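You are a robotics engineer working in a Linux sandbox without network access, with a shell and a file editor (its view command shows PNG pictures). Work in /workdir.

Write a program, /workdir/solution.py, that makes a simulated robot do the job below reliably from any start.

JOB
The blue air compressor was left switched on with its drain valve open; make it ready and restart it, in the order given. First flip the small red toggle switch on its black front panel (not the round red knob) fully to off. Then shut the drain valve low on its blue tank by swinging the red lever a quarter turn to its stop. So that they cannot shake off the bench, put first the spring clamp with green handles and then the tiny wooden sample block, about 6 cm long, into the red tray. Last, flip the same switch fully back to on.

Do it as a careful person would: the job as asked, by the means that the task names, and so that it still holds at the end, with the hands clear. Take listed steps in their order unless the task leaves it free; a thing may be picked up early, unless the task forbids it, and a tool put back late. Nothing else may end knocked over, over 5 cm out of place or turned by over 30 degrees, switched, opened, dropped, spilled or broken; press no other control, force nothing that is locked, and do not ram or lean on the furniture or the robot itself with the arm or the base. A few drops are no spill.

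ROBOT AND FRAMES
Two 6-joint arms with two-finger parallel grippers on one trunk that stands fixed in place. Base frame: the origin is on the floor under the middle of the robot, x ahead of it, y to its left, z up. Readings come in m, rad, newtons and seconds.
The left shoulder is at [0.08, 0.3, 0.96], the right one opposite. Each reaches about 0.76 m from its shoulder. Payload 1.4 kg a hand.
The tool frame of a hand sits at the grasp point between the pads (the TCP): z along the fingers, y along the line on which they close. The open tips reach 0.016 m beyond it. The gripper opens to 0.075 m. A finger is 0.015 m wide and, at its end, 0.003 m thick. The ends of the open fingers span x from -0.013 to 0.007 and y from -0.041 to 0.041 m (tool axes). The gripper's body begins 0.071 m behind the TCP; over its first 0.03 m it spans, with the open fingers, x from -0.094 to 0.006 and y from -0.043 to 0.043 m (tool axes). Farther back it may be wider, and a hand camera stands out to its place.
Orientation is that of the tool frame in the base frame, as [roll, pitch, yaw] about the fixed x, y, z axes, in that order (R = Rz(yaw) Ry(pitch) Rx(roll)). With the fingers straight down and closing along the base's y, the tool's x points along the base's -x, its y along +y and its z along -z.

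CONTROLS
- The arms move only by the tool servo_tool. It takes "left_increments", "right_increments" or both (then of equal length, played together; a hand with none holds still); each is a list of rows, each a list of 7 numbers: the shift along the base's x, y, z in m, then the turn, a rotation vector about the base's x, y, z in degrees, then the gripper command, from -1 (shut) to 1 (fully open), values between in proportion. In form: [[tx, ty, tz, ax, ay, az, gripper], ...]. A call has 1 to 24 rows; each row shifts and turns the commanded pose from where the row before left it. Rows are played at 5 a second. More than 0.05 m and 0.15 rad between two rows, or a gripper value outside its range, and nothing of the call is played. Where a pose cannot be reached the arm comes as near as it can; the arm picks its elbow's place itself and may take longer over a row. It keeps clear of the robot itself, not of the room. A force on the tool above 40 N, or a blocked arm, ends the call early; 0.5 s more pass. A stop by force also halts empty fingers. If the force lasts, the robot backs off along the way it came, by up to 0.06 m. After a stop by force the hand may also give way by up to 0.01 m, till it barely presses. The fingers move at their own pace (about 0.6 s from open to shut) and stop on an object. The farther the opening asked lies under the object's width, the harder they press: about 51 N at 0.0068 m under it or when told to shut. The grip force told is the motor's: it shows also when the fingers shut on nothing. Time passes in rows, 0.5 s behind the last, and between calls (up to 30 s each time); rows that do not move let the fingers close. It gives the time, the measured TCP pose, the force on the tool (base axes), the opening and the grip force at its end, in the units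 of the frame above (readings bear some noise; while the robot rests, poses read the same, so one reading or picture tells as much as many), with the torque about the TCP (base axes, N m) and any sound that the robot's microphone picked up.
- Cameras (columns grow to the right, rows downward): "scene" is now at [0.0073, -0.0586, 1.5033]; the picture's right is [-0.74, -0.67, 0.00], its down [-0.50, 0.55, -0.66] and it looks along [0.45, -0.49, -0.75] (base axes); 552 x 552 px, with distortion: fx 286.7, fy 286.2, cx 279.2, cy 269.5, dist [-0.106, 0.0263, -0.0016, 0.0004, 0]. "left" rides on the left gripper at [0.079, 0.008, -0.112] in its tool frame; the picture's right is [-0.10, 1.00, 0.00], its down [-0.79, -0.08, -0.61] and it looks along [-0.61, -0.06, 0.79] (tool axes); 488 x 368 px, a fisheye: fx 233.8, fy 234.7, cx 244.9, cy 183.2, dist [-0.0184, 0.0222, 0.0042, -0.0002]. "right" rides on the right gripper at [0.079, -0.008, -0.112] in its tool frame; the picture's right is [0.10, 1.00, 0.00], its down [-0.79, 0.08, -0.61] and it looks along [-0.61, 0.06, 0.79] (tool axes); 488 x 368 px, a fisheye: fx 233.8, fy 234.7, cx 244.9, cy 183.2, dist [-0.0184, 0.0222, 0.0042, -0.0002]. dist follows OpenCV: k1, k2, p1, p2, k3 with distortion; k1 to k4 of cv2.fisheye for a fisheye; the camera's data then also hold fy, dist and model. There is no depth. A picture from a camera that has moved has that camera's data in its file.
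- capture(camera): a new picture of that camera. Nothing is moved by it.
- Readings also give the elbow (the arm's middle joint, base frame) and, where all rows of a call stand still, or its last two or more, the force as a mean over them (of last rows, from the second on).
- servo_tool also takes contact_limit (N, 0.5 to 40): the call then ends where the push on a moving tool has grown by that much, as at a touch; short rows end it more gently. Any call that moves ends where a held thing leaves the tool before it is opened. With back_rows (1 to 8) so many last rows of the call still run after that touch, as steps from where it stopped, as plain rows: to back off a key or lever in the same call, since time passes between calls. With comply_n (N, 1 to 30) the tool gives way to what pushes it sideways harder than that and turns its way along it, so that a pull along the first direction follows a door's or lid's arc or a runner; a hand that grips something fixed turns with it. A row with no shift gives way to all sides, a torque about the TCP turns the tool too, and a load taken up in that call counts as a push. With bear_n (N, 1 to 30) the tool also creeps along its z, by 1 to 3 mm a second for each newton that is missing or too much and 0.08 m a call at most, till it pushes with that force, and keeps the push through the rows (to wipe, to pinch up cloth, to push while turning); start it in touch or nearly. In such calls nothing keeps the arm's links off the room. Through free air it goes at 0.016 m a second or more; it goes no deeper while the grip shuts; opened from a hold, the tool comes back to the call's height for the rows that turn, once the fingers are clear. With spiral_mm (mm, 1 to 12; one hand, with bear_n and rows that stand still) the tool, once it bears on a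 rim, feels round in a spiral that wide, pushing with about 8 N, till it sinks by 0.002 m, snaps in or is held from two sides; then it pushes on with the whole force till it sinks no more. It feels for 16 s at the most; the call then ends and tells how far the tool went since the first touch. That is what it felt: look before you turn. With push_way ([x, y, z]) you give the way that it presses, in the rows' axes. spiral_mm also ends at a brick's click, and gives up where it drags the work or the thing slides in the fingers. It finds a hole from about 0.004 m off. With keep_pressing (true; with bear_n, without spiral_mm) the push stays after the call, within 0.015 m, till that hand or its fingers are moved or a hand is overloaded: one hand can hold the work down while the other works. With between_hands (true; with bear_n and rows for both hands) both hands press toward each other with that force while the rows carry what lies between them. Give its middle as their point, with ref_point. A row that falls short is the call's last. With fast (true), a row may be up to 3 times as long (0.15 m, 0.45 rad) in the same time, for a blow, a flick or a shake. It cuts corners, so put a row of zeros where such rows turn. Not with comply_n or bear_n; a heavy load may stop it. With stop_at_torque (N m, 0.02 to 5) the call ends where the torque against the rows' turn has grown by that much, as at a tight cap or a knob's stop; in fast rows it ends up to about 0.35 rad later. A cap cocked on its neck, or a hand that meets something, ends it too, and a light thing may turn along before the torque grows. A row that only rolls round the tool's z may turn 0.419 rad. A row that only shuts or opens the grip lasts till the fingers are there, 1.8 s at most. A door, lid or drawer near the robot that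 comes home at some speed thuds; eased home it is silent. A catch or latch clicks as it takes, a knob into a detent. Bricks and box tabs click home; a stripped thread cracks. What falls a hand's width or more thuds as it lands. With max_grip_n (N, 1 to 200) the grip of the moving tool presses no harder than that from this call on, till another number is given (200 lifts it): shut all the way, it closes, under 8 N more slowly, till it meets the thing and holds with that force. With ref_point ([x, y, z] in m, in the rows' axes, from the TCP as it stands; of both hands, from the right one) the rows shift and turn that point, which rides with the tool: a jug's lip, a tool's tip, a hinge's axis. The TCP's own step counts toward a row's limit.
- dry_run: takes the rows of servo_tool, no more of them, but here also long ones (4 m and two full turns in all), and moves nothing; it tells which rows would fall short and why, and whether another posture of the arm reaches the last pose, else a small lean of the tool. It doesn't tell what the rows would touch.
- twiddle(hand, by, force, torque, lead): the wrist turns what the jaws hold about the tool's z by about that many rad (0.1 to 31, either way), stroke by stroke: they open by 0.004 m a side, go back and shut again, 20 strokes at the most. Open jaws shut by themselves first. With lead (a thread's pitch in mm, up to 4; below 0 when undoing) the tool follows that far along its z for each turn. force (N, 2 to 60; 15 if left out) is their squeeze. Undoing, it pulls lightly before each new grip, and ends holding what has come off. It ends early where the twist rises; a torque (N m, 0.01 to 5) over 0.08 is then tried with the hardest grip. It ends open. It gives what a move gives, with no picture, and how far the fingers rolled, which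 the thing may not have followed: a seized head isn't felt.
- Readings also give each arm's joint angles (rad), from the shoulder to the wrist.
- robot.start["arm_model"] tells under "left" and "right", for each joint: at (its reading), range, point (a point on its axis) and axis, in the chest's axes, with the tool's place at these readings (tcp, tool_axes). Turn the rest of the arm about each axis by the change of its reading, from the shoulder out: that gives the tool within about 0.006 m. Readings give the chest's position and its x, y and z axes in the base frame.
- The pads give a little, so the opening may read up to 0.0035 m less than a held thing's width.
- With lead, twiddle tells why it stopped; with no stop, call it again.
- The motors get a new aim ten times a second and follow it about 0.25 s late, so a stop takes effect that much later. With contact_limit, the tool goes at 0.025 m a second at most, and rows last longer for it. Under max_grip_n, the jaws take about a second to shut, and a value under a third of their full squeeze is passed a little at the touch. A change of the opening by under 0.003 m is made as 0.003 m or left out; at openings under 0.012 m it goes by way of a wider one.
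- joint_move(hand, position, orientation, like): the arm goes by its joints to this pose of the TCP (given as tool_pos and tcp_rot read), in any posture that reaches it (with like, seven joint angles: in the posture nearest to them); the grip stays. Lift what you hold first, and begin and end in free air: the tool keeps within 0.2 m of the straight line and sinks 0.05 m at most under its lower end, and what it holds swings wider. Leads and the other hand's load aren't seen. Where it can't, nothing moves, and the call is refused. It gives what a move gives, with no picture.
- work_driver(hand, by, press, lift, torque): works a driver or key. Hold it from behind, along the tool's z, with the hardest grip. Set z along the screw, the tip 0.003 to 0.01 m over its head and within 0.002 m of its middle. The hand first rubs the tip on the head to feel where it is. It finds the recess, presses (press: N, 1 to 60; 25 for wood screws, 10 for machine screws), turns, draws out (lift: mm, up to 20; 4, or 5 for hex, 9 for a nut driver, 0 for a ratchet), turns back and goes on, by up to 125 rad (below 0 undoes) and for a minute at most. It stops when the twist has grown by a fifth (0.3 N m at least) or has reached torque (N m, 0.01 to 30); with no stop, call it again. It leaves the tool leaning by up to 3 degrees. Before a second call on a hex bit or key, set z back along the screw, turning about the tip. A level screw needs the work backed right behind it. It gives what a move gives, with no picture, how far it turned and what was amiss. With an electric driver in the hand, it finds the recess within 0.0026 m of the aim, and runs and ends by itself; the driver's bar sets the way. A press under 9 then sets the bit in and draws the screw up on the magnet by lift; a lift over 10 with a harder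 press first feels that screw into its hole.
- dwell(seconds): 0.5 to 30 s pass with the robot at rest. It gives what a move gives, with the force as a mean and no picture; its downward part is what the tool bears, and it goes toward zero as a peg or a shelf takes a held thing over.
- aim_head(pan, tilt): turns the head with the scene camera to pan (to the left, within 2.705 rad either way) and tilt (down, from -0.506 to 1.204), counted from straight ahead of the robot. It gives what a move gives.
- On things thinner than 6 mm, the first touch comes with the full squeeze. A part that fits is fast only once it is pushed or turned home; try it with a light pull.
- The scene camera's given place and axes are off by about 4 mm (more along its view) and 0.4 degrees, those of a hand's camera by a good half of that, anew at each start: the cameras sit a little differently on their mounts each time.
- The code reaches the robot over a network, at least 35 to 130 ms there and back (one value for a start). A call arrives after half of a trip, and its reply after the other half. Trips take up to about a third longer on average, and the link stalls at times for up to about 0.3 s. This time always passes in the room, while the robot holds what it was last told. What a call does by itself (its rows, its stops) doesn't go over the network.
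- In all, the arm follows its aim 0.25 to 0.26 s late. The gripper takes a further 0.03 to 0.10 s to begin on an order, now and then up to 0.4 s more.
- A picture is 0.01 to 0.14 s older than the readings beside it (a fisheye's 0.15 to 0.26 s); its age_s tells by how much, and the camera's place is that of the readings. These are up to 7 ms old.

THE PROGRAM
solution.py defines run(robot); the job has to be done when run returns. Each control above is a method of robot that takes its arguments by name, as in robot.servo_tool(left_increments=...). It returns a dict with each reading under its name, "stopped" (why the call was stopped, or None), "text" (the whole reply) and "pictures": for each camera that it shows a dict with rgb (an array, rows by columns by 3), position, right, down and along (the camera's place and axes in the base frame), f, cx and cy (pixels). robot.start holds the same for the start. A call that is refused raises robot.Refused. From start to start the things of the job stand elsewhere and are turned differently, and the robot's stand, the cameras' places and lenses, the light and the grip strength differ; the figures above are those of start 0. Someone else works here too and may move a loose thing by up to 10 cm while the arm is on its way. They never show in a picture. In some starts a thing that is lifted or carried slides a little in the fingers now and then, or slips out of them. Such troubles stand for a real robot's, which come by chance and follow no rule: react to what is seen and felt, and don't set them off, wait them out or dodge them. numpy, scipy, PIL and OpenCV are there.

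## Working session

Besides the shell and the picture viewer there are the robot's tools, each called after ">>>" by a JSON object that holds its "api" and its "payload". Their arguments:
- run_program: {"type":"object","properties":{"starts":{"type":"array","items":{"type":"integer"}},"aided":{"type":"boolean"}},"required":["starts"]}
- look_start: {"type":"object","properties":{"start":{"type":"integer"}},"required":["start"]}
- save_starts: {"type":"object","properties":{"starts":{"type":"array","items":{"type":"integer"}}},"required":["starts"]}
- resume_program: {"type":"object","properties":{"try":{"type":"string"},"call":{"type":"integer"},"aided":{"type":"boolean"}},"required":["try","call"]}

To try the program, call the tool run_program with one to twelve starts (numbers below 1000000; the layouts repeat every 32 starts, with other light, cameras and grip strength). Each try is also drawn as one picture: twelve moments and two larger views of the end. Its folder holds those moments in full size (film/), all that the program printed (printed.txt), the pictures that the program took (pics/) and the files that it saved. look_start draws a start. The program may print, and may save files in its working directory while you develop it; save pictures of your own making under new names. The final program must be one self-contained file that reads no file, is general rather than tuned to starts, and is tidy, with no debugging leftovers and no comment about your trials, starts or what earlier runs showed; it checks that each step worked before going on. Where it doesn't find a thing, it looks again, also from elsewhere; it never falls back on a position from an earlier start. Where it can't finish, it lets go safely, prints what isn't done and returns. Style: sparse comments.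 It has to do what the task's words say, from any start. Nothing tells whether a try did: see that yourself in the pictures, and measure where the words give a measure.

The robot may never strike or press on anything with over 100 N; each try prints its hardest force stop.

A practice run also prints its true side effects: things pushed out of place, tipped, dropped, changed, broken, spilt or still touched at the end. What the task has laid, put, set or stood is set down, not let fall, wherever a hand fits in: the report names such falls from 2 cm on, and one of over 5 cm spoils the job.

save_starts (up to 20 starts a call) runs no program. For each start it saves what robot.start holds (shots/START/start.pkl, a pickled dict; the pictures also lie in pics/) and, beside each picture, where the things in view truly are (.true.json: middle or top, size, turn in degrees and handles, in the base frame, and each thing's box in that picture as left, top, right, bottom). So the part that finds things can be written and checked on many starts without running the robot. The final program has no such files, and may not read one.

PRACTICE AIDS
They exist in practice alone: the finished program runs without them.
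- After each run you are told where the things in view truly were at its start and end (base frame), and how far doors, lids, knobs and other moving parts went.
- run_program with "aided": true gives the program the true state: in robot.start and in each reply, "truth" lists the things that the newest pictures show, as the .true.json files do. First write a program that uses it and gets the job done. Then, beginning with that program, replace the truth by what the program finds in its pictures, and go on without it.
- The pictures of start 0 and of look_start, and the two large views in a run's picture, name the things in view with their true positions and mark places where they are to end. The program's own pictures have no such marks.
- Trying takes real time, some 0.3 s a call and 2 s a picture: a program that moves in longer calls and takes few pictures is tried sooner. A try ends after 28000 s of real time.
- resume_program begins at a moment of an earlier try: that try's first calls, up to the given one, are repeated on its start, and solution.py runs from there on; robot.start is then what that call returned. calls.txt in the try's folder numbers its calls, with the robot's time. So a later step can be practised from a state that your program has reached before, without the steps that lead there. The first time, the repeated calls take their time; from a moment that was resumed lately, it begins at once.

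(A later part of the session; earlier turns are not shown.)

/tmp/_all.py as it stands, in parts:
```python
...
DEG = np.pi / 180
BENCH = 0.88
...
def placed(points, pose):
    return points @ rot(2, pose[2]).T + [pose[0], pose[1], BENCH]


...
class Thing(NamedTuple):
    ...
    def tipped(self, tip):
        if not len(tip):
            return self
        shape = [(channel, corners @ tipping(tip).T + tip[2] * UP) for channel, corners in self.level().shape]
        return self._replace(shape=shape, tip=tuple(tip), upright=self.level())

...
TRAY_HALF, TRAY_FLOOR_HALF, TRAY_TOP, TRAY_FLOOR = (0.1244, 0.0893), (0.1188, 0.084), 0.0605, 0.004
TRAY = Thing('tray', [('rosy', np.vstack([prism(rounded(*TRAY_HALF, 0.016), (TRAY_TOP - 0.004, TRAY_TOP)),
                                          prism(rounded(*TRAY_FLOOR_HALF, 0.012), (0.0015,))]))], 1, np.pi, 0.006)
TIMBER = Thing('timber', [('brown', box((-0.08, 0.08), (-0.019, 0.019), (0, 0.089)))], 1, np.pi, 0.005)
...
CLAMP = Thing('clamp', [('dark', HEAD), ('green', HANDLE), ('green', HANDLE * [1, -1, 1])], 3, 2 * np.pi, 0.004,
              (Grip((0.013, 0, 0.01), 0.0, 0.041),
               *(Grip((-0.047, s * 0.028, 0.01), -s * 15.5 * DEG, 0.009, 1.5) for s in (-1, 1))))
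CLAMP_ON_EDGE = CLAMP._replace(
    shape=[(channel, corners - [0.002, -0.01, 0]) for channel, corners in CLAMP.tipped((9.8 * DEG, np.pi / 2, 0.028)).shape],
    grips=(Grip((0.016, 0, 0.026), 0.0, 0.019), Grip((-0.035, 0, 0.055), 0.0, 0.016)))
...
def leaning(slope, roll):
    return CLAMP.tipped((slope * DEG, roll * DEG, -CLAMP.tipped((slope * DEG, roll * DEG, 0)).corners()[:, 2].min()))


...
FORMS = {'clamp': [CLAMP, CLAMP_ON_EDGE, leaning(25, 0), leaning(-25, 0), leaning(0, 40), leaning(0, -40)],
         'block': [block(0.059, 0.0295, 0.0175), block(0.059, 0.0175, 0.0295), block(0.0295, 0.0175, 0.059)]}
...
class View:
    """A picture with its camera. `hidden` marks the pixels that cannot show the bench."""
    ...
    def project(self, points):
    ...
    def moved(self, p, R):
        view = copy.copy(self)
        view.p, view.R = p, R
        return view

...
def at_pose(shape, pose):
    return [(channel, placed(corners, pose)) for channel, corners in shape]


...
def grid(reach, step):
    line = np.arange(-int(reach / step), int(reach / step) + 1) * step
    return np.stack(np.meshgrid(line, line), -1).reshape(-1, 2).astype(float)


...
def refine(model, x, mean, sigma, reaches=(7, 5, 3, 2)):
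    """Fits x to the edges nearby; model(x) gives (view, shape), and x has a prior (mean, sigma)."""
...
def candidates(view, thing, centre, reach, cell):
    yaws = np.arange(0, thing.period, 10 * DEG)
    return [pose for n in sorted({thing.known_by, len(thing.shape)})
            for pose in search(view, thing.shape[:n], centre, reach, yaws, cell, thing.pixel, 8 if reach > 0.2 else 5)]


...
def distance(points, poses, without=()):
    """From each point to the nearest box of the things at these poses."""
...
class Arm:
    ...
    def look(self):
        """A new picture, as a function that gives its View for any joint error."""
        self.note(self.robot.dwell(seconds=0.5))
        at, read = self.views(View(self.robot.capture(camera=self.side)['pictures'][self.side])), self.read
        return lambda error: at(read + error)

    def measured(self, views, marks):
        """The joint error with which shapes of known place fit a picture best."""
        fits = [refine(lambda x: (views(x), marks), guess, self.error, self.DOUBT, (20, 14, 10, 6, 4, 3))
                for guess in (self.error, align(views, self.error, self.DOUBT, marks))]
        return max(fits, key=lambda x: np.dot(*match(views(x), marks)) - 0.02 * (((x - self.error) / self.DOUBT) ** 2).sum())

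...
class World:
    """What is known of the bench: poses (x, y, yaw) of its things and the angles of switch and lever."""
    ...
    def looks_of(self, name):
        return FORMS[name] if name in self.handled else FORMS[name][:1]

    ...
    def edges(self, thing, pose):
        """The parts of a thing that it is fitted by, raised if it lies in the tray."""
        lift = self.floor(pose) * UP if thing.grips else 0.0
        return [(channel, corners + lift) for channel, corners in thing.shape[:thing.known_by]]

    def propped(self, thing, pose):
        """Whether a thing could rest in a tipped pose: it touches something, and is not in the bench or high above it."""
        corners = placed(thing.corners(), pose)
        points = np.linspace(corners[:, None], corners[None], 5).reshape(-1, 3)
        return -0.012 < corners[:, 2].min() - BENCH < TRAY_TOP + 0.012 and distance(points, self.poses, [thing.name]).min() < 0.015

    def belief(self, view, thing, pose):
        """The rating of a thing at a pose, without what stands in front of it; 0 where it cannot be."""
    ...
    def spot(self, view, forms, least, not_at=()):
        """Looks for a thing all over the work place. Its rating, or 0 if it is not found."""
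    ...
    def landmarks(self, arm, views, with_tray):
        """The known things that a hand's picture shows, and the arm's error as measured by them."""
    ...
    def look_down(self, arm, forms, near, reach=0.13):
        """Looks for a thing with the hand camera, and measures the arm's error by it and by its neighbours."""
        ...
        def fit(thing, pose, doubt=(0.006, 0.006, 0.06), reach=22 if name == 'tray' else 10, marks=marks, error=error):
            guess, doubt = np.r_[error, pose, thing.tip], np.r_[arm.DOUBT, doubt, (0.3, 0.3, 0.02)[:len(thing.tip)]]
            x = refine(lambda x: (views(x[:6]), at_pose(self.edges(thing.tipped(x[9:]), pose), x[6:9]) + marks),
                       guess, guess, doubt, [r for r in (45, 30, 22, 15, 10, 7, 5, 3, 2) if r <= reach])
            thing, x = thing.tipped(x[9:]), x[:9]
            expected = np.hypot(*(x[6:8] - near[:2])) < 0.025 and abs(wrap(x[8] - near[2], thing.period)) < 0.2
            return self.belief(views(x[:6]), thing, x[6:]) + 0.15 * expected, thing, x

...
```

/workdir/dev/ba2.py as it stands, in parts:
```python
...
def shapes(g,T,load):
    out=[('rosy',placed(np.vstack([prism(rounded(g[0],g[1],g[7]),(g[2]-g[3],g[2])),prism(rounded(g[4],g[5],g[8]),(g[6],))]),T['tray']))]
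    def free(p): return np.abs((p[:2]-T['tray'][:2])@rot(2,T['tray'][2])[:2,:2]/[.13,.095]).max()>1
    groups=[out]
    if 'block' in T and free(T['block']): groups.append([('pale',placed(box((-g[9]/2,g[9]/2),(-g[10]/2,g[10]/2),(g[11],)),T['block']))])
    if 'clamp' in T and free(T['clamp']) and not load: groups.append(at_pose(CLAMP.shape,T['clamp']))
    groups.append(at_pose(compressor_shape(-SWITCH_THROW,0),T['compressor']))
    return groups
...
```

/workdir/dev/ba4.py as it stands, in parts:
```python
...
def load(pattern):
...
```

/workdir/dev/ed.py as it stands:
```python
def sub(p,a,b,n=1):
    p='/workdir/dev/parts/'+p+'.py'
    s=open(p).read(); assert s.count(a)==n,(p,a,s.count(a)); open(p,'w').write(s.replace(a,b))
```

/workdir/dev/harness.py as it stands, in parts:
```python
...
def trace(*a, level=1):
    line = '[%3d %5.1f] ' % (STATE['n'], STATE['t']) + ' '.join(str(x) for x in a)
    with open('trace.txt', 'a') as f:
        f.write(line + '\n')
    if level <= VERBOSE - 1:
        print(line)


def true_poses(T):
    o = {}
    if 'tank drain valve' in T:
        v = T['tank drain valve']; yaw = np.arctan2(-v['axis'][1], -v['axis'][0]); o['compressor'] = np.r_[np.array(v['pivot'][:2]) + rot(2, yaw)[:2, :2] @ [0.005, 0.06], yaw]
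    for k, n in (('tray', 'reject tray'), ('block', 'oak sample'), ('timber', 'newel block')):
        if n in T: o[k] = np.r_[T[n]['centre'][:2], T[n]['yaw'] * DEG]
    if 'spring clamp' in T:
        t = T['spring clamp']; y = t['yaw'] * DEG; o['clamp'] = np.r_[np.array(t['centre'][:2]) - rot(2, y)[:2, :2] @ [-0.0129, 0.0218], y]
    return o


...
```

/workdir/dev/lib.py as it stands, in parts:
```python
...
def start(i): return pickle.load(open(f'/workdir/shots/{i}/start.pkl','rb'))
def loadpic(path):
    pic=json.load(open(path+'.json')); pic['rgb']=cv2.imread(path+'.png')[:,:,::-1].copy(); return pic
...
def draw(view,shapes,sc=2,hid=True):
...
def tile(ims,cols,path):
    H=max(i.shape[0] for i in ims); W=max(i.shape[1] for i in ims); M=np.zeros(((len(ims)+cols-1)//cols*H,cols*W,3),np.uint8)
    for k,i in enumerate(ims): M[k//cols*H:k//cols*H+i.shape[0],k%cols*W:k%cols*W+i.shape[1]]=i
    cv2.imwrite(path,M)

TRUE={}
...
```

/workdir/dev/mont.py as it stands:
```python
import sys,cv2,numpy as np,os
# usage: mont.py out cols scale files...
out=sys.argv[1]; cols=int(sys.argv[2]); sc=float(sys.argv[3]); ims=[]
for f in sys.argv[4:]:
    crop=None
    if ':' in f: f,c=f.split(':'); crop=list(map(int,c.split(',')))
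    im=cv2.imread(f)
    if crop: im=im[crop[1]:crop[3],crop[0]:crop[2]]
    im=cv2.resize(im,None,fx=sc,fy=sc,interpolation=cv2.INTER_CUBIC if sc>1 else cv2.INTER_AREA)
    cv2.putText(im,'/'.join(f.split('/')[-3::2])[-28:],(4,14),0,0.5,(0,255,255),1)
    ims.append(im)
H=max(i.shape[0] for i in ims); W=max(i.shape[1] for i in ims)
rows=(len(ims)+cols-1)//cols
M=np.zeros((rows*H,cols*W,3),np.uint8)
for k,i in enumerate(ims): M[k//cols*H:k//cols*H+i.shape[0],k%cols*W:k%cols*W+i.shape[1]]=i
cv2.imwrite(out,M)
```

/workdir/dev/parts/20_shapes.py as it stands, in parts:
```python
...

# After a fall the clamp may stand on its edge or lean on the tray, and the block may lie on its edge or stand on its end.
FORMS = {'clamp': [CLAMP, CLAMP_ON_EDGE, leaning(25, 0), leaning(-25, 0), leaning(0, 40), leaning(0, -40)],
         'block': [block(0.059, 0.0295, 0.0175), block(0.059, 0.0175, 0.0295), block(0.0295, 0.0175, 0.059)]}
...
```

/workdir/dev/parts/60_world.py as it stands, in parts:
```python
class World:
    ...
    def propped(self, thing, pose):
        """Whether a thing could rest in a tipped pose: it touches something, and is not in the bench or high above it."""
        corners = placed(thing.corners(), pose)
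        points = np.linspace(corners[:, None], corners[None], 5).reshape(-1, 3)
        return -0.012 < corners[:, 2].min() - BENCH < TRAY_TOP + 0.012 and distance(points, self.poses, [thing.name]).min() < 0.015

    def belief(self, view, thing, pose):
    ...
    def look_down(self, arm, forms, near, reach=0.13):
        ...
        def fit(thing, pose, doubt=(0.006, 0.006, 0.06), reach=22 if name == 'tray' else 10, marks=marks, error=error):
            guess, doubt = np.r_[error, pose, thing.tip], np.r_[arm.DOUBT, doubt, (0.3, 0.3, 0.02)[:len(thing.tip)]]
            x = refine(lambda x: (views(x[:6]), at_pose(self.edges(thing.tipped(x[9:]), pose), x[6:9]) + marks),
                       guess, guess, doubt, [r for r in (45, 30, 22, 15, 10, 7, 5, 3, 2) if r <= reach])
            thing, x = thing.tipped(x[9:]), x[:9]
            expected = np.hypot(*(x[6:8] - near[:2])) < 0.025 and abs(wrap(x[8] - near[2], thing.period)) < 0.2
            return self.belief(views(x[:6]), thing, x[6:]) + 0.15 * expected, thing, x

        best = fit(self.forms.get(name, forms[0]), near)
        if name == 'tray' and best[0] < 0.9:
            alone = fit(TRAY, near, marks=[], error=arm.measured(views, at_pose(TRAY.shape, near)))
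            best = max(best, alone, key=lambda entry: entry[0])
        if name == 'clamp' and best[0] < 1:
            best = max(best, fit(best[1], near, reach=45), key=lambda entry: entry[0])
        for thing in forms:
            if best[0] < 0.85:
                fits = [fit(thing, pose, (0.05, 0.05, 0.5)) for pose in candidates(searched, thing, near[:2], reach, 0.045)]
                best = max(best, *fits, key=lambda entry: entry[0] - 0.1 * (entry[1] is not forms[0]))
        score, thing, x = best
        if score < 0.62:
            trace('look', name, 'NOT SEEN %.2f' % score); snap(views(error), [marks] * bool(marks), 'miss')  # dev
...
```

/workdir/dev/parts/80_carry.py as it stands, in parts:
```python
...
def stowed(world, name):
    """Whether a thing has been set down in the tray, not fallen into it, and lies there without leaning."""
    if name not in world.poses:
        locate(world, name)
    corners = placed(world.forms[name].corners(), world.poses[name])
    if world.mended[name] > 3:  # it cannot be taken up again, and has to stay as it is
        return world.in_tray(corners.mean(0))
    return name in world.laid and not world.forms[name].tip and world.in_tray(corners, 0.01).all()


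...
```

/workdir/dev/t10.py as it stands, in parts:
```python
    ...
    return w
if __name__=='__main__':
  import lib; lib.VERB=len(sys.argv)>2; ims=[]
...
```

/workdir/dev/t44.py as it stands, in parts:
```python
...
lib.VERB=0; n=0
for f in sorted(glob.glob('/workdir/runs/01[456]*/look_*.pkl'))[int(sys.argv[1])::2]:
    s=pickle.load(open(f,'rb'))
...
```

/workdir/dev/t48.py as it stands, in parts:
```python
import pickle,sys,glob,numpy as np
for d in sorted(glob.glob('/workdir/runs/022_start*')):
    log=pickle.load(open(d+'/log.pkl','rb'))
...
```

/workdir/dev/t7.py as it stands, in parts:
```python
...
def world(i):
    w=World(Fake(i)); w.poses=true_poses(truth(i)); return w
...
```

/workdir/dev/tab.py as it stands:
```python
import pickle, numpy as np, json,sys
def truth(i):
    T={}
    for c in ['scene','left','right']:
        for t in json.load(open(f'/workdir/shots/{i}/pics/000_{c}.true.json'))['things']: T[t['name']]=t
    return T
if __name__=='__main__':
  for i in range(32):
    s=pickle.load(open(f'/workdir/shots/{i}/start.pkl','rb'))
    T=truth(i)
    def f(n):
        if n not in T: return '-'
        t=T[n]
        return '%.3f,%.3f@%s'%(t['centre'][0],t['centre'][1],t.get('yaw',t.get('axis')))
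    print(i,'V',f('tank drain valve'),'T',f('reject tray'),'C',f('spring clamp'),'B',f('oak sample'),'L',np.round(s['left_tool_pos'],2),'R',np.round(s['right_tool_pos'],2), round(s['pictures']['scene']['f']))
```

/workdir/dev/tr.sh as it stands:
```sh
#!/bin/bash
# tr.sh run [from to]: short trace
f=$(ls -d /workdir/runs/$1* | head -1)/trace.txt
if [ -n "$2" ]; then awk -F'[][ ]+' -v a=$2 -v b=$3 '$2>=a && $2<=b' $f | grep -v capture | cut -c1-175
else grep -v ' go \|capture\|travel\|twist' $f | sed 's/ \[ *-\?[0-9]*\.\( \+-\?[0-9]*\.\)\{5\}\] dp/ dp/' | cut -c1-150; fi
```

View /tmp/m1.png

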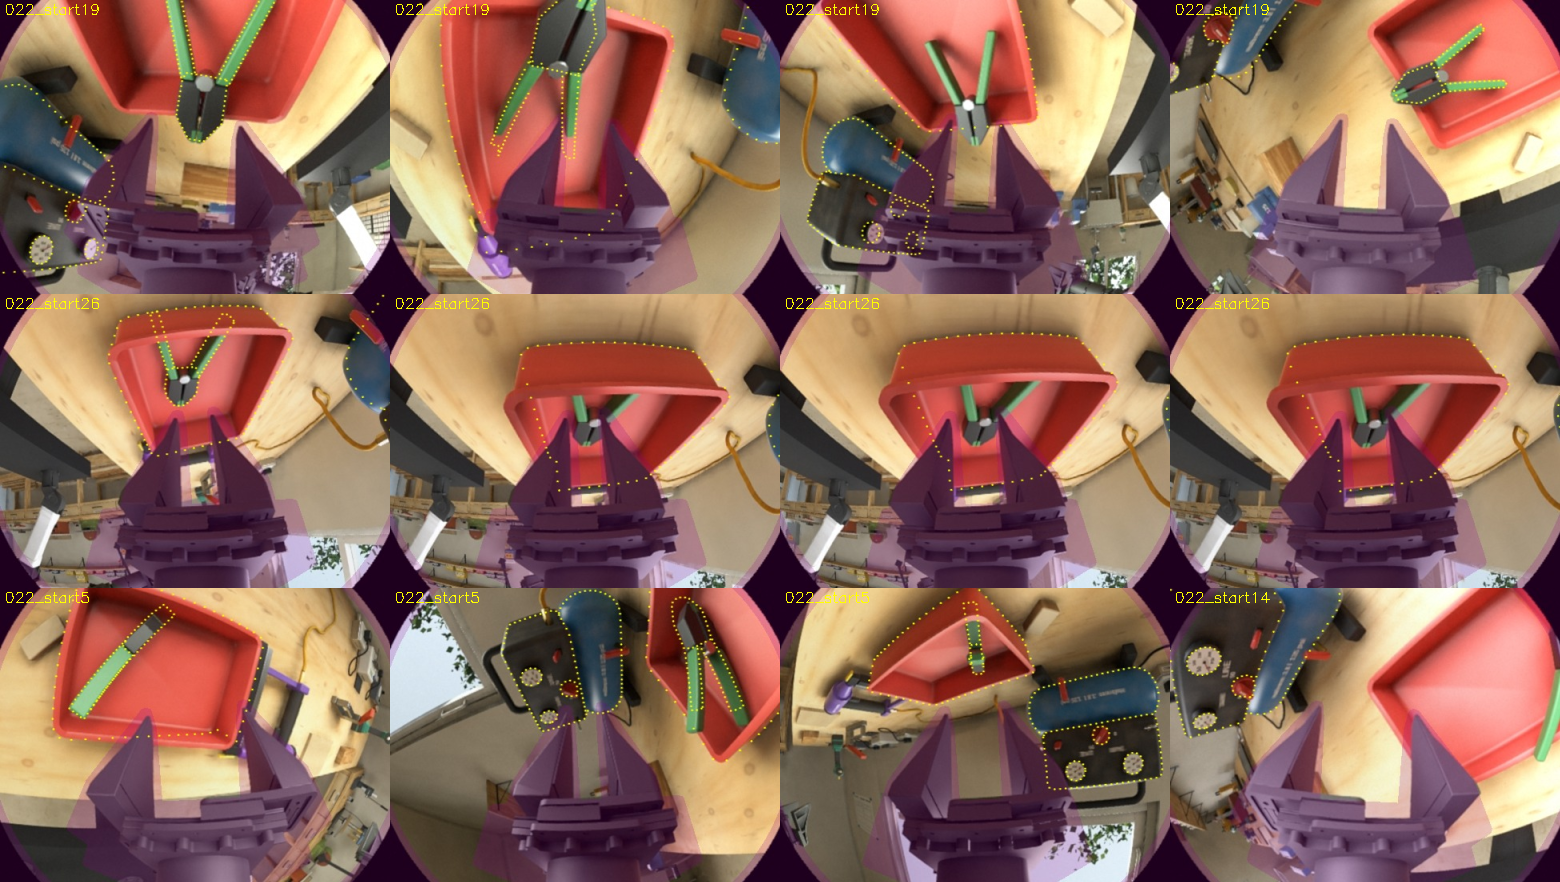

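```bash
cd /workdir/dev; cat > t49.py <<'E'
from lib import *
import lib
def replay(path):
    s=pickle.load(open(path,'rb')); n=int(path.split('start')[1].split('/')[0])
    class R: pass
    r=R(); r.start=start(n%32 if n>71 else n); r.dwell=lambda **k:s['dwell']; r.capture=lambda **k:s['pic']
    w=World(r); w.poses=dict(s['poses']); w.forms={k:v for k,v in dict(tray=TRAY,timber=TIMBER,clamp=CLAMP,block=FORMS['block'][0]).items() if k in w.poses}
    if 'forms' in s:
        w.edge,w.angles=s['edge'],s['angles']
        if 'clamp' in s['forms']:
            e,tip=s['forms']['clamp']; w.forms['clamp']=(CLAMP_ON_EDGE if e else CLAMP).tipped(tip)
    a=w.arms[s['side']=='right']; a.error=s['error']; a.load=s['load']; a.camera=a.camera.moved(*s['camera'])
    w.timber_score=1
    lib.TRUE.clear(); lib.TRUE.update(s['true'])
    return w,a,s
if __name__=='__main__':
    ims=[]
    def snap(view,shapes,tag): ims.append(draw(view,shapes,1))
    lib.snap=snap
    for arg in sys.argv[1:]:
      for path in sorted(glob.glob('/workdir/runs/'+arg+'.pkl')):
        w,a,s=replay(path)
        if s['name']!='clamp': continue
        w.handled.add('clamp'); t=time.time()
        print(path[14:], 'true z',s['clamp']['centre'][2],'tilt',s['clamp']['tilt'],'known',np.round(w.forms['clamp'].tip,2) if 'clamp' in w.forms else None, end=' -> ')
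        w.look_down(a,w.looks_of('clamp'),s['near'],0.13)
        print('     %.0fs'%(time.time()-t))
    tile(ims,4,'/tmp/m1.png')
E
timeout 550 python t49.py '022_start19/look_0[3-9]*' '022_start5/look_0[3-5]*' '022_start14/look_0[4-9]*' 2>&1 | sed 's/ \[ *-\?[0-9]*\.\( \+-\?[0-9]*\.\)\{5\}\] dp/ dp/' | cut -c1-230
```

```text
022_start19/look_037.pkl true z 0.928 tilt 26 known [-0.44  0.    0.03] -> look clamp left 1.10 [-27.  -1.  31.]  marks 6 dp [  8.   7. -17.] change [-16.  -2.   5.] off 3 2 1
     4s
022_start19/look_042.pkl true z 0.928 tilt 26 known [-0.47 -0.02  0.03] -> look clamp right 1.04 [-24. -11.  34.]  marks 6 dp [-1. -1. -1.] change [ 2.  7. -1.] off 5 9 -0
     0s
022_start19/look_045.pkl true z 0.928 tilt 26 known [-0.42 -0.2   0.03] -> look clamp right 1.15 [-24.   3.  31.]  marks 5 dp [ 5. -2. -4.] change [ 1.  2. -1.] off 6 10 -1
     1s
022_start19/look_049.pkl true z 0.928 tilt 26 known [-0.42  0.05  0.03] -> look clamp right 1.10 [-23.  -9.  32.]  marks 0 dp [ 1.  3. -2.] change [ 1. -3. -0.] off 7 7 -1
     1s
022_start19/look_052.pkl true z 0.928 tilt 26 known [-0.4  -0.15  0.03] -> look clamp right 0.66 []  marks 6 dp [ 17.   1. -20.] change [ 17. -13.  -2.] off 23 -5 -3
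     6s
022_start19/look_056.pkl true z 0.928 tilt 26 known [] -> look clamp NOT SEEN 0.54
     5s
022_start19/look_059.pkl true z 0.928 tilt 26 known [] -> look clamp right 0.97 []  marks 5 dp [ 12.  -2. -10.] change [-4.  5.  4.] off 19 -0 1
     1s
022_start19/look_062.pkl true z 0.928 tilt 26 known [] -> look clamp NOT SEEN 0.57
     6s
022_start19/look_065.pkl true z 0.928 tilt 26 known [] -> look clamp right 0.91 []  marks 5 dp [10. -3. -8.] change [-6.  2.  1.] off 13 2 2
     1s
022_start5/look_036.pkl true z 0.936 tilt 90 known [0.44 0.   0.03] -> look clamp left 0.80 [ 8. 85. 44.]  marks 6 dp [ 0.  2. -7.] change [ 34. -15.   3.] off 16 25 1
     6s
022_start5/look_040.pkl true z 0.936 tilt 90 known [0.13 1.5  0.04] -> look clamp left 0.81 []  marks 6 dp [ -1.  -1. -10.] change [ 18.   7. -11.] off 34 32 -10
     6s
022_start5/look_044.pkl true z 0.936 tilt 90 known [] -> look clamp left 0.87 [] EDGE marks 6 dp [-3. -2. -7.] change [-14. -20.  10.] off 20 12 0
     2s
022_start5/look_047.pkl true z 0.936 tilt 90 known [] -> look clamp left 0.67 [] EDGE marks 6 dp [-7.  0. -3.] change [-13.   6.  -0.] off 11 16 0
     5s
022_start5/look_050.pkl true z 0.936 tilt 90 known [] -> look clamp left 0.68 [] EDGE marks 6 dp [-5.  3. -4.] change [-3.  2.  1.] off 7 19 1
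     5s
022_start14/look_047.pkl true z 0.95 tilt 0 known [] -> look clamp NOT SEEN 0.18
     6s
022_start14/look_050.pkl true z 0.95 tilt 0 known [] -> look clamp NOT SEEN 0.19
     5s
022_start14/look_053.pkl true z 0.95 tilt 0 known [] -> look clamp NOT SEEN 0.14
     5s
022_start14/look_058.pkl true z 0.95 tilt 0 known [] -> look clamp NOT SEEN 0.16
     6s
022_start14/look_061.pkl true z 0.95 tilt 0 known [] -> look clamp NOT SEEN 0.15
     6s
022_start14/look_067.pkl true z 0.95 tilt 0 known [] -> look clamp NOT SEEN 0.15
     6s
022_start14/look_073.pkl true z 0.95 tilt 0 known [] -> look clamp NOT SEEN 0.15
     5s
```

```bash
cd /workdir/dev; cat > t50.py <<'E'
from t49 import *
w,a,s=replay('/workdir/runs/022_start19/look_052.pkl'); w.handled.add('clamp')
views=a.look(); near=s['near']; marks,error=w.landmarks(a,views,True)
print(a.error*1000,error*1000,len(marks))
thing=w.forms['clamp']; ims=[draw(views(a.error),[at_pose(thing.shape,near)+marks],1),draw(views(error),[at_pose(thing.shape,near)+marks],1)]
for err,td,reach in ((error,(.3,.3,.02),10),(error,(.3,.3,.02),45),(error,(.08,.15,.005),45),(a.error,(.08,.15,.005),45)):
    guess, doubt = np.r_[err, near, thing.tip], np.r_[a.DOUBT, (0.006, 0.006, 0.06), td]
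    x = refine(lambda x: (views(x[:6]), at_pose(w.edges(thing.tipped(x[9:]), near), x[6:9]) + marks), guess, guess, doubt, [r for r in (45, 30, 22, 15, 10, 7, 5, 3, 2) if r <= reach])
    th=thing.tipped(x[9:]); print(x[:6]*1000,x[6:],w.propped(th,x[6:9]),w.belief(views(x[:6]),th,x[6:9]))
    ims.append(draw(views(x[:6]),[at_pose(w.edges(th,near),x[6:9])+marks],1))
tile(ims,3,'/tmp/m1.png')
E
python t50.py
```

```text
[ -7.38    4.714  13.16  -18.304 -41.87   -1.442] [  -5.046   36.929   34.653 -115.421   13.47   -21.693] 6
[  -4.382   36.435   36.465 -116.926   14.612  -18.752] [ 0.505 -0.059  1.462 -0.162 -0.221  0.029] True 0.07023592293262482
[  -4.141   35.252   37.85  -117.921   15.442  -21.215] [ 0.525 -0.065  1.466 -0.385 -0.208  0.011] False 0.0
[  -7.867   33.443   40.551 -120.095    5.329  -25.294] [ 0.525 -0.065  1.448 -0.325 -0.332  0.019] False 0.0
[-11.678   5.172  14.189 -31.225 -16.432 -26.745] [ 0.51  -0.068  1.452 -0.375 -0.228  0.029] True 0.8166461204582791
```

View /tmp/m1.png

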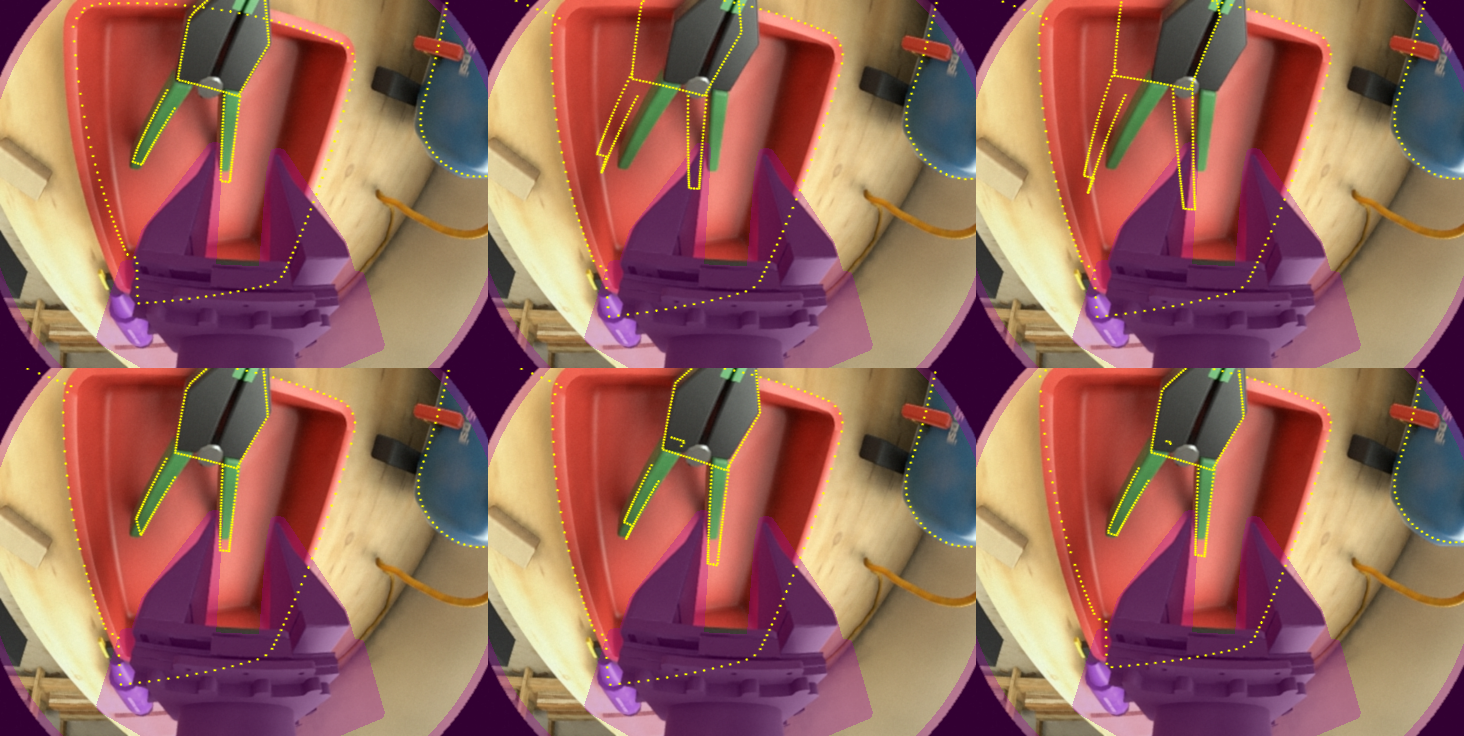

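```bash
cd /workdir/dev; cp -r parts parts_v22; cat > e1.py <<'E'
from ed import sub
sub('20_shapes', "FORMS = {'clamp': [CLAMP, CLAMP_ON_EDGE, leaning(25, 0), leaning(-25, 0), leaning(0, 40), leaning(0, -40)],",
 "FORMS = {'clamp': [CLAMP, CLAMP_ON_EDGE, leaning(25, 0), leaning(-25, 0), leaning(0, 40), leaning(0, -40),\n                   CLAMP.tipped((0, 0, TRAY_TOP))],")
sub('20_shapes', "# After a fall the clamp may stand on its edge or lean on the tray, and the block may lie on its edge or stand on its end.",
 "# After a fall the clamp may stand on its edge, lean on the tray or lie on its rim, and the block may lie on any face.")
sub('60_world', '''        """Whether a thing could rest in a tipped pose: it touches something, and is not in the bench or high above it."""
        corners = placed(thing.corners(), pose)
        points = np.linspace(corners[:, None], corners[None], 5).reshape(-1, 3)
        return -0.012 < corners[:, 2].min() - BENCH < TRAY_TOP + 0.012 and distance(points, self.poses, [thing.name]).min() < 0.015
''', '''        """Whether a pose is clearly tipped, and such that the thing could rest in it against another."""
        corners = placed(thing.corners(), pose)
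        points = np.linspace(corners[:, None], corners[None], 5).reshape(-1, 3)
        low, high = corners[:, 2].min() - BENCH, corners[:, 2].max() - BENCH
        return (-0.012 < low < TRAY_TOP + 0.012 and high > 0.035 and abs(thing.tip[1]) < 70 * DEG and
                distance(points, self.poses, [thing.name]).min() < 0.015)
''')
sub('60_world', '''            return self.belief(views(x[:6]), thing, x[6:]) + 0.15 * expected, thing, x

        best = fit(self.forms.get(name, forms[0]), near)
        if name == 'tray' and best[0] < 0.9:
            alone = fit(TRAY, near, marks=[], error=arm.measured(views, at_pose(TRAY.shape, near)))
            best = max(best, alone, key=lambda entry: entry[0])
        if name == 'clamp' and best[0] < 1:
            best = max(best, fit(best[1], near, reach=45), key=lambda entry: entry[0])
        for thing in forms:
            if best[0] < 0.85:
                fits = [fit(thing, pose, (0.05, 0.05, 0.5)) for pose in candidates(searched, thing, near[:2], reach, 0.045)]
                best = max(best, *fits, key=lambda entry: entry[0] - 0.1 * (entry[1] is not forms[0]))
        score, thing, x = best
''', '''            score = self.belief(views(x[:6]), thing, x[6:]) + 0.15 * expected
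            fits.append((score - 0.1 * (thing is not forms[0]) - 0.05 * (not marks), score, thing, x))

        def best():
            return max(fits, key=lambda entry: entry[0])[1:]

        fits, known = [], self.forms.get(name, forms[0])
        fit(known, near)
        if name == 'tray' and best()[0] < 0.9:
            fit(TRAY, near, marks=[], error=arm.measured(views, at_pose(TRAY.shape, near)))
        if name == 'clamp' and best()[0] < 1:
            fit(known, near, reach=45)
            fit(known, near, reach=22, marks=[], error=arm.error)
        for thing in forms:
            if best()[0] < (1.0 if thing.tip else 0.85):
                for pose in candidates(searched, thing, near[:2], reach, 0.045):
                    fit(thing, pose, (0.05, 0.05, 0.5))
        score, thing, x = best()
''')
sub('80_carry', "if world.mended[name] > 3:", "if world.mended[name] > 5:")
E
python e1.py; timeout 570 python t49.py '022_start19/look_0[3-9]*' '022_start5/look_0[3-9]*' '022_start14/look_0[4-9]*' 2>&1 | sed 's/ \[ *-\?[0-9]*\.\( \+-\?[0-9]*\.\)\{5\}\] dp/ dp/' | grep -v '^  ' | cut -c1-230
```

```text
022_start19/look_037.pkl true z 0.928 tilt 26 known [-0.44  0.    0.03] -> look clamp left 1.06 [-25.  -7.  36.]  marks 6 dp [9. 8. 2.] change [-8. -4.  5.] off 11 -0 1
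022_start19/look_042.pkl true z 0.928 tilt 26 known [-0.47 -0.02  0.03] -> look clamp right 1.02 [-24.   4.  31.]  marks 6 dp [-0.  2. -1.] change [ 0. 13. -1.] off 3 15 -0
022_start19/look_045.pkl true z 0.928 tilt 26 known [-0.42 -0.2   0.03] -> look clamp right 1.15 [-24.   3.  31.]  marks 5 dp [ 5. -2. -4.] change [ 1.  2. -1.] off 6 10 -1
022_start19/look_049.pkl true z 0.928 tilt 26 known [-0.42  0.05  0.03] -> look clamp right 1.10 [-23.  -9.  32.]  marks 0 dp [ 1.  3. -2.] change [ 1. -3. -0.] off 7 7 -1
022_start19/look_052.pkl true z 0.928 tilt 26 known [-0.4  -0.15  0.03] -> look clamp right 1.05 [-28.   1.  33.]  marks 6 dp [ 2.  2. -3.] change [-0.  0.  0.] off 6 8 -1
022_start19/look_056.pkl true z 0.928 tilt 26 known [] -> look clamp right 0.84 [-13.  -3.  29.]  marks 6 dp [ 0.  5. -3.] change [-15.  16.   2.] off 8 11 -1
022_start19/look_059.pkl true z 0.928 tilt 26 known [] -> look clamp right 1.11 [-26.   1.  29.]  marks 5 dp [ 5. -1. -6.] change [-16.   9.   3.] off 7 4 0
022_start19/look_062.pkl true z 0.928 tilt 26 known [] -> look clamp right 0.71 []  marks 6 dp [  8.  -7. -19.] change [-0. -0. -2.] off 19 -0 -0
022_start19/look_065.pkl true z 0.928 tilt 26 known [] -> look clamp right 1.11 [-27.   1.  28.]  marks 5 dp [ 5. -2. -6.] change [-13.   5.  -2.] off 6 5 -0
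022_start5/look_036.pkl true z 0.936 tilt 90 known [0.44 0.   0.03] -> look clamp left 0.67 [] EDGE marks 6 dp [-0.  2. -7.] change [ 26. -21.   1.] off 8 19 -1
022_start5/look_040.pkl true z 0.936 tilt 90 known [0.13 1.5  0.04] -> look clamp left 0.81 []  marks 6 dp [ -1.  -1. -10.] change [ 18.   7. -11.] off 34 32 -10
022_start5/look_044.pkl true z 0.936 tilt 90 known [] -> look clamp left 0.87 [] EDGE marks 6 dp [-3. -2. -7.] change [-14. -20.  10.] off 20 12 0
022_start5/look_047.pkl true z 0.936 tilt 90 known [] -> look clamp left 0.67 [] EDGE marks 6 dp [-7.  0. -3.] change [-13.   6.  -0.] off 11 16 0
022_start5/look_050.pkl true z 0.936 tilt 90 known [] -> look clamp left 0.68 [] EDGE marks 6 dp [-5.  3. -4.] change [-3.  2.  1.] off 7 19 1
022_start5/look_072.pkl true z 0.936 tilt 90 known [] -> look clamp left 0.92 [] EDGE marks 6 dp [-1.  1. -4.] change [ 2.  4. -0.] off 19 2 -0
022_start14/look_047.pkl true z 0.95 tilt 0 known [] -> look clamp NOT SEEN 0.18
022_start14/look_050.pkl true z 0.95 tilt 0 known [] -> look clamp NOT SEEN 0.19
022_start14/look_053.pkl true z 0.95 tilt 0 known [] -> look clamp NOT SEEN 0.14
022_start14/look_058.pkl true z 0.95 tilt 0 known [] -> look clamp NOT SEEN 0.16
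022_start14/look_061.pkl true z 0.95 tilt 0 known [] -> look clamp NOT SEEN 0.15
022_start14/look_067.pkl true z 0.95 tilt 0 known [] -> look clamp NOT SEEN 0.15
022_start14/look_073.pkl true z 0.95 tilt 0 known [] -> look clamp NOT SEEN 0.15
```

```bash
cd /workdir/dev; timeout 570 python t49.py '022_start5/look_036' '022_start5/look_04[47]' '022_start5/look_072' '022_start14/look_0[46][71]' >/dev/null 2>&1; ls ../runs/022_start14/pics | head -40
```

```text
000_left.json
000_left.png
000_right.json
000_right.png
000_scene.json
000_scene.png
009_scene.json
009_scene.png
014_scene.json
014_scene.png
018_right.json
018_right.png
021_right.json
021_right.png
042_scene.json
042_scene.png
045_scene.json
045_scene.png
049_scene.json
049_scene.png
053_scene.json
053_scene.png
058_right.json
058_right.png
062_right.json
062_right.png
066_right.json
066_right.png
072_left.json
072_left.png
076_left.json
076_left.png
083_right.json
083_right.png
090_left.json
090_left.png
```

View /tmp/m1.png

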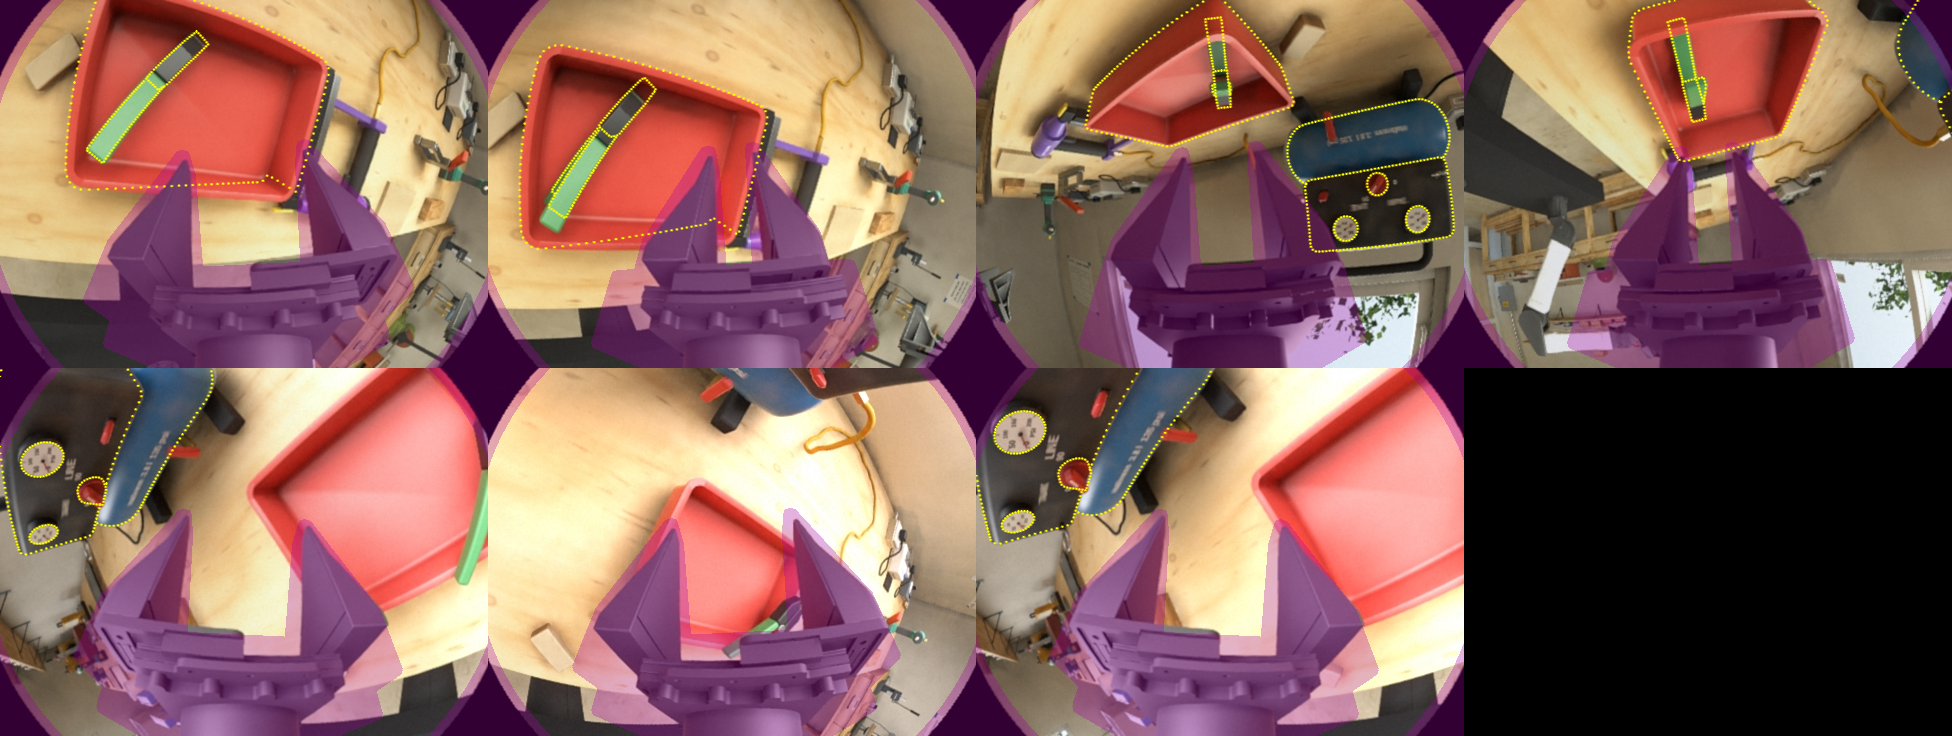

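```bash
cd /workdir; dev/tr.sh 022_start14 | cut -c1-130; cd runs/022_start14; python ../../dev/mont.py /tmp/m1.png 3 1.0 fit_037_tray.jpg fit_040_tray.jpg pics/045_scene.png
```

```text
[ 11  23.0] spot tray [1. 0. 0. 0.] off -3 -4 0
[ 11  23.0] spot timber [0.96 0.96 0.   0.  ] off -3 -5 2
[ 11  23.0] spot clamp [0.89 0.   0.   0.  ] off -7 -6 -0
[ 11  23.0] spot block [0.87 0.87 0.   0.  ] off -3 -4 1
[ 11  23.0] carry clamp right cost 2.79 pick 1.88 lay 0.91 (best 0.65) lean -24 tilt 0 width 0.009  
[ 14  46.9] look clamp right 1.08 []  marks 6 dp [-5. -8.  4.] change [ 2.  2. -1.] off -5 -4 -1
[ 17  50.0] look clamp right 1.04 []  marks 6 dp [-6. -4.  2.] change [ 1. -0. -1.] off -4 -4 -2
[ 25  60.0] gripped clamp 0.0101 [1. 0. 1.] [3.4 2.8 0.4]
[ 26  62.0] lifted clamp 0.0101
[ 26  62.0] berth [0.022 0.    3.665] 0.97
[ 34  78.1] DROPPED [0.521, -0.209, 0.95] -30.0 0 [0.94, 0.96]
[ 37  80.5] spot tray [0. 0. 0. 0.] 
[ 37  80.5] spot block [0.82 0.82 0.   0.  ] off -3 -5 1
[ 37  80.5] spot clamp [0. 0. 0. 0.] 
[ 40 110.8] spot tray [0. 0. 0. 0.] 
[ 40 110.8] spot block [0.89 0.89 0.   0.  ] off -1 -6 0
[ 40 110.8] spot clamp [0. 0. 0. 0.] 
[ 43 139.2] spot tray [0.65 0.   0.   0.  ] off -5 -3 0
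[ 43 139.2] spot block [0.82 0.82 0.   0.  ] off -5 -3 1
[ 43 139.2] spot clamp [0. 0. 0. 0.] 
[ 43 139.2] lookout right 0.39 [ 0.55  0.56  0.87  1.02  0.16 -1.73]
[ 47 174.1] look clamp NOT SEEN 0.18
[ 47 174.1] lookout right 0.17 [ 1.06  0.66  0.63  1.34  0.12 -1.7 ]
[ 50 189.8] look clamp NOT SEEN 0.19
[ 50 189.8] lookout right 0.17 [ 0.82  0.36  1.08  1.28  0.32 -1.3 ]
[ 53 203.3] look clamp NOT SEEN 0.14
[ 53 203.3] lookout left 0.23 [-0.43  0.45  0.95  1.46 -0.44  0.95]
[ 58 226.8] look clamp NOT SEEN 0.16
[ 58 226.8] lookout left 0.44 [-0.64  0.85  0.38  1.22 -0.14  1.75]
[ 61 241.9] look clamp NOT SEEN 0.53
[ 61 241.9] lookout right 0.41 [ 0.58  0.7   0.64  1.11  0.15 -1.74]
[ 67 267.8] look clamp NOT SEEN 0.53
[ 67 267.8] lookout left 0.29 [-0.32  0.59  0.84  1.03 -0.16  1.73]
[ 73 292.6] look clamp NOT SEEN 0.15[ WARN:0@0.007] global loadsave.cpp:275 findDecoder imread_('fit_037_tray.jpg'): can't open/read file: check file path/integrity
Traceback (most recent call last):
  File "/workdir/runs/022_start14/../../dev/mont.py", line 9, in <module>
    im=cv2.resize(im,None,fx=sc,fy=sc,interpolation=cv2.INTER_CUBIC if sc>1 else cv2.INTER_AREA)
cv2.error: OpenCV(4.12.0) /io/opencv/modules/imgproc/src/resize.cpp:4208: error: (-215:Assertion failed) !ssize.empty() in function 'resize'
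```

View /tmp/m1.png

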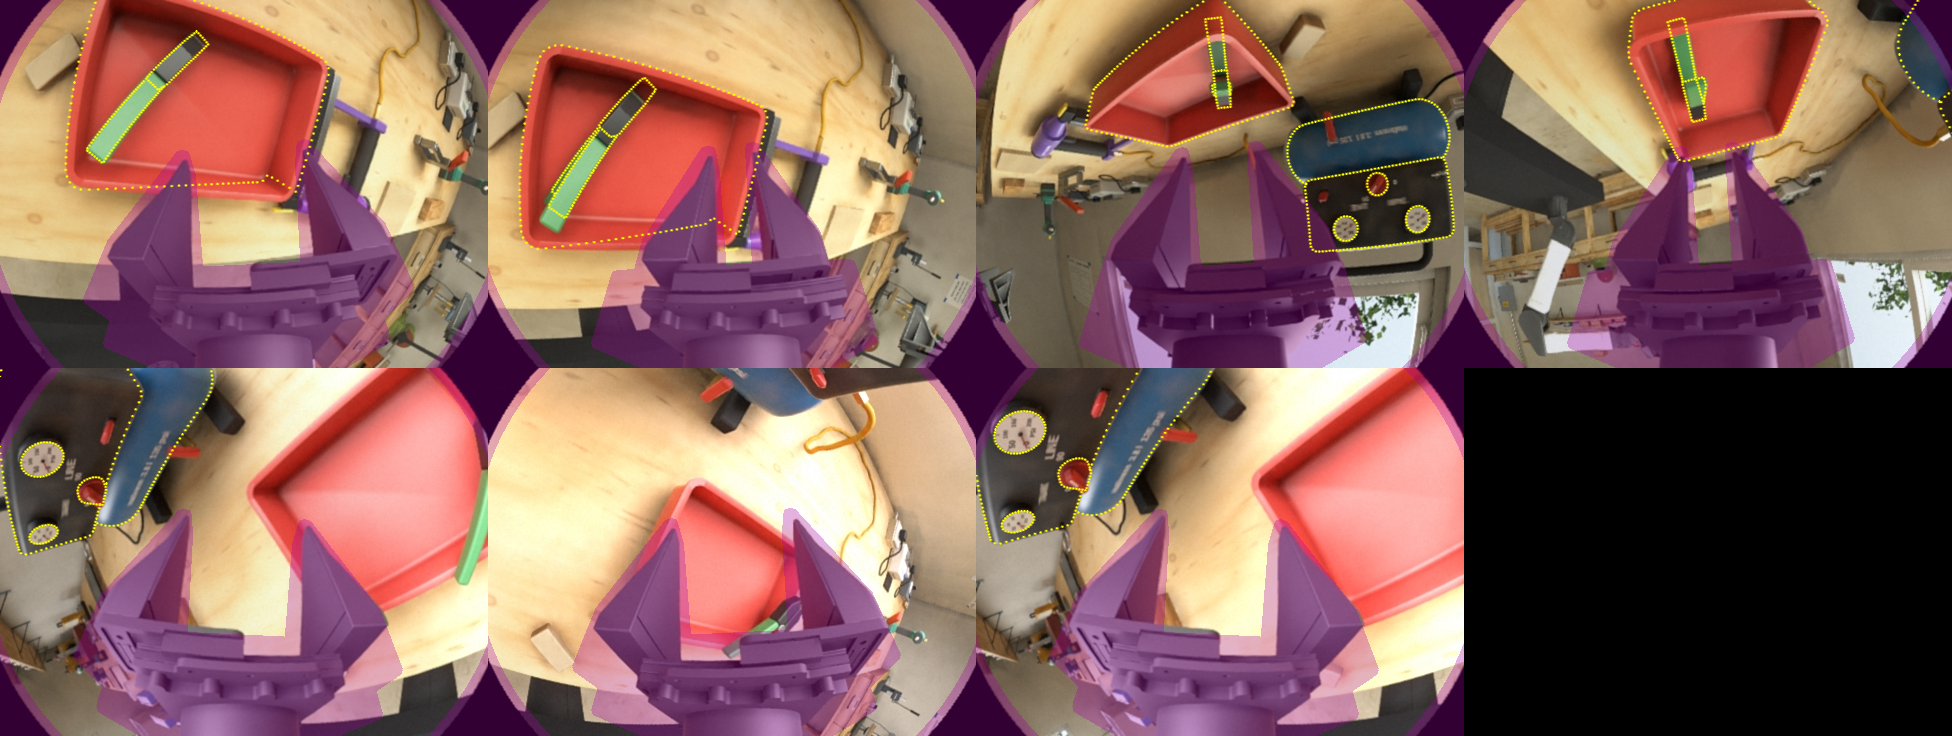

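```bash
cd /workdir/dev; cat > e1.py <<'E'
from ed import sub
sub('50_arm', "grid(0.09, 0.045) + place", "grid(0.13, 0.065) + place")
E
python e1.py; cat > t51.py <<'E'
from t49 import *
ims=[]
def snap(view,shapes,tag):
    c=view.project(shapes[0][0][1]).mean(0).astype(int); im=draw(view,shapes,4)
    ims.append(im[max(c[1]-50,0)*4:(c[1]+50)*4,max(c[0]-50,0)*4:(c[0]+50)*4])
lib.snap=snap
for st in (14,19,5,26,6,9,22,0):
    d='/workdir/runs/022_start%d/'%st
    log=pickle.load(open(d+'log.pkl','rb'))
    n0=[int(l[1:4]) for l in open(d+'trace.txt') if 'DROPPED' in l][0]
    look=[p for p in sorted(glob.glob(d+'look_*.pkl')) if int(p[-7:-4])>n0][0]
    w,a,s=replay(look); w.handled.add('clamp'); w.poses.pop('clamp',None); w.centre=placed(np.array([-0.26,-0.03,0]),w.poses['compressor'])[:2]
    caps=[n for n,l in enumerate(log,1) if l[0]=='capture' and l[1]['camera']=='scene']
    pics=sorted(glob.glob(d+'pics/*_scene.json'))[1:]
    k=[i for i,n in enumerate(caps) if n>n0][0]
    v=View(loadpic(pics[k][:-5])); t=time.time()
    print(st,'true z',s['clamp']['centre'][2],s['clamp']['tilt'],end=' ')
    if w.spot(v,FORMS['clamp'],0.62): print('    ',np.round(w.forms['clamp'].tip,2),w.forms['clamp'] is CLAMP_ON_EDGE,'%.0f s'%(time.time()-t))
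tile(ims,4,'/tmp/m1.png')
E
timeout 570 python t51.py
```

```text
14 true z 0.95 0 spot clamp [0.52 0.   0.   0.  ] off -4 -11 -5
     [0.   0.   0.06] False 29 s
19 true z 0.928 26 spot clamp [0.57 0.55 0.   0.  ] off 19 4 -4
     [-0.44  0.    0.03] False 25 s
5 true z 0.936 90 spot clamp [0.53 0.53 0.   0.  ] off -18 40 -2
     [0.44 0.   0.03] False 25 s
26 true z 0.894 0 spot clamp [0.63 0.   0.   0.  ] off -30 -1 -22
     [-0.44  0.    0.03] False 24 s
6 true z 0.894 0 spot clamp [0.65 0.62 0.62 0.  ] off 11 -3 -6
     [] False 25 s
9 true z 0.928 29 spot clamp [0.57 0.53 0.   0.  ] off 22 1 6
     [0.44 0.   0.03] False 25 s
22 true z 0.894 0 spot clamp [0.72 0.   0.   0.  ] off 9 1 -3
     [] False 4 s
0 true z 0.894 0 spot clamp [0.86 0.   0.   0.  ] off 13 1 0
     [] False 4 s
```

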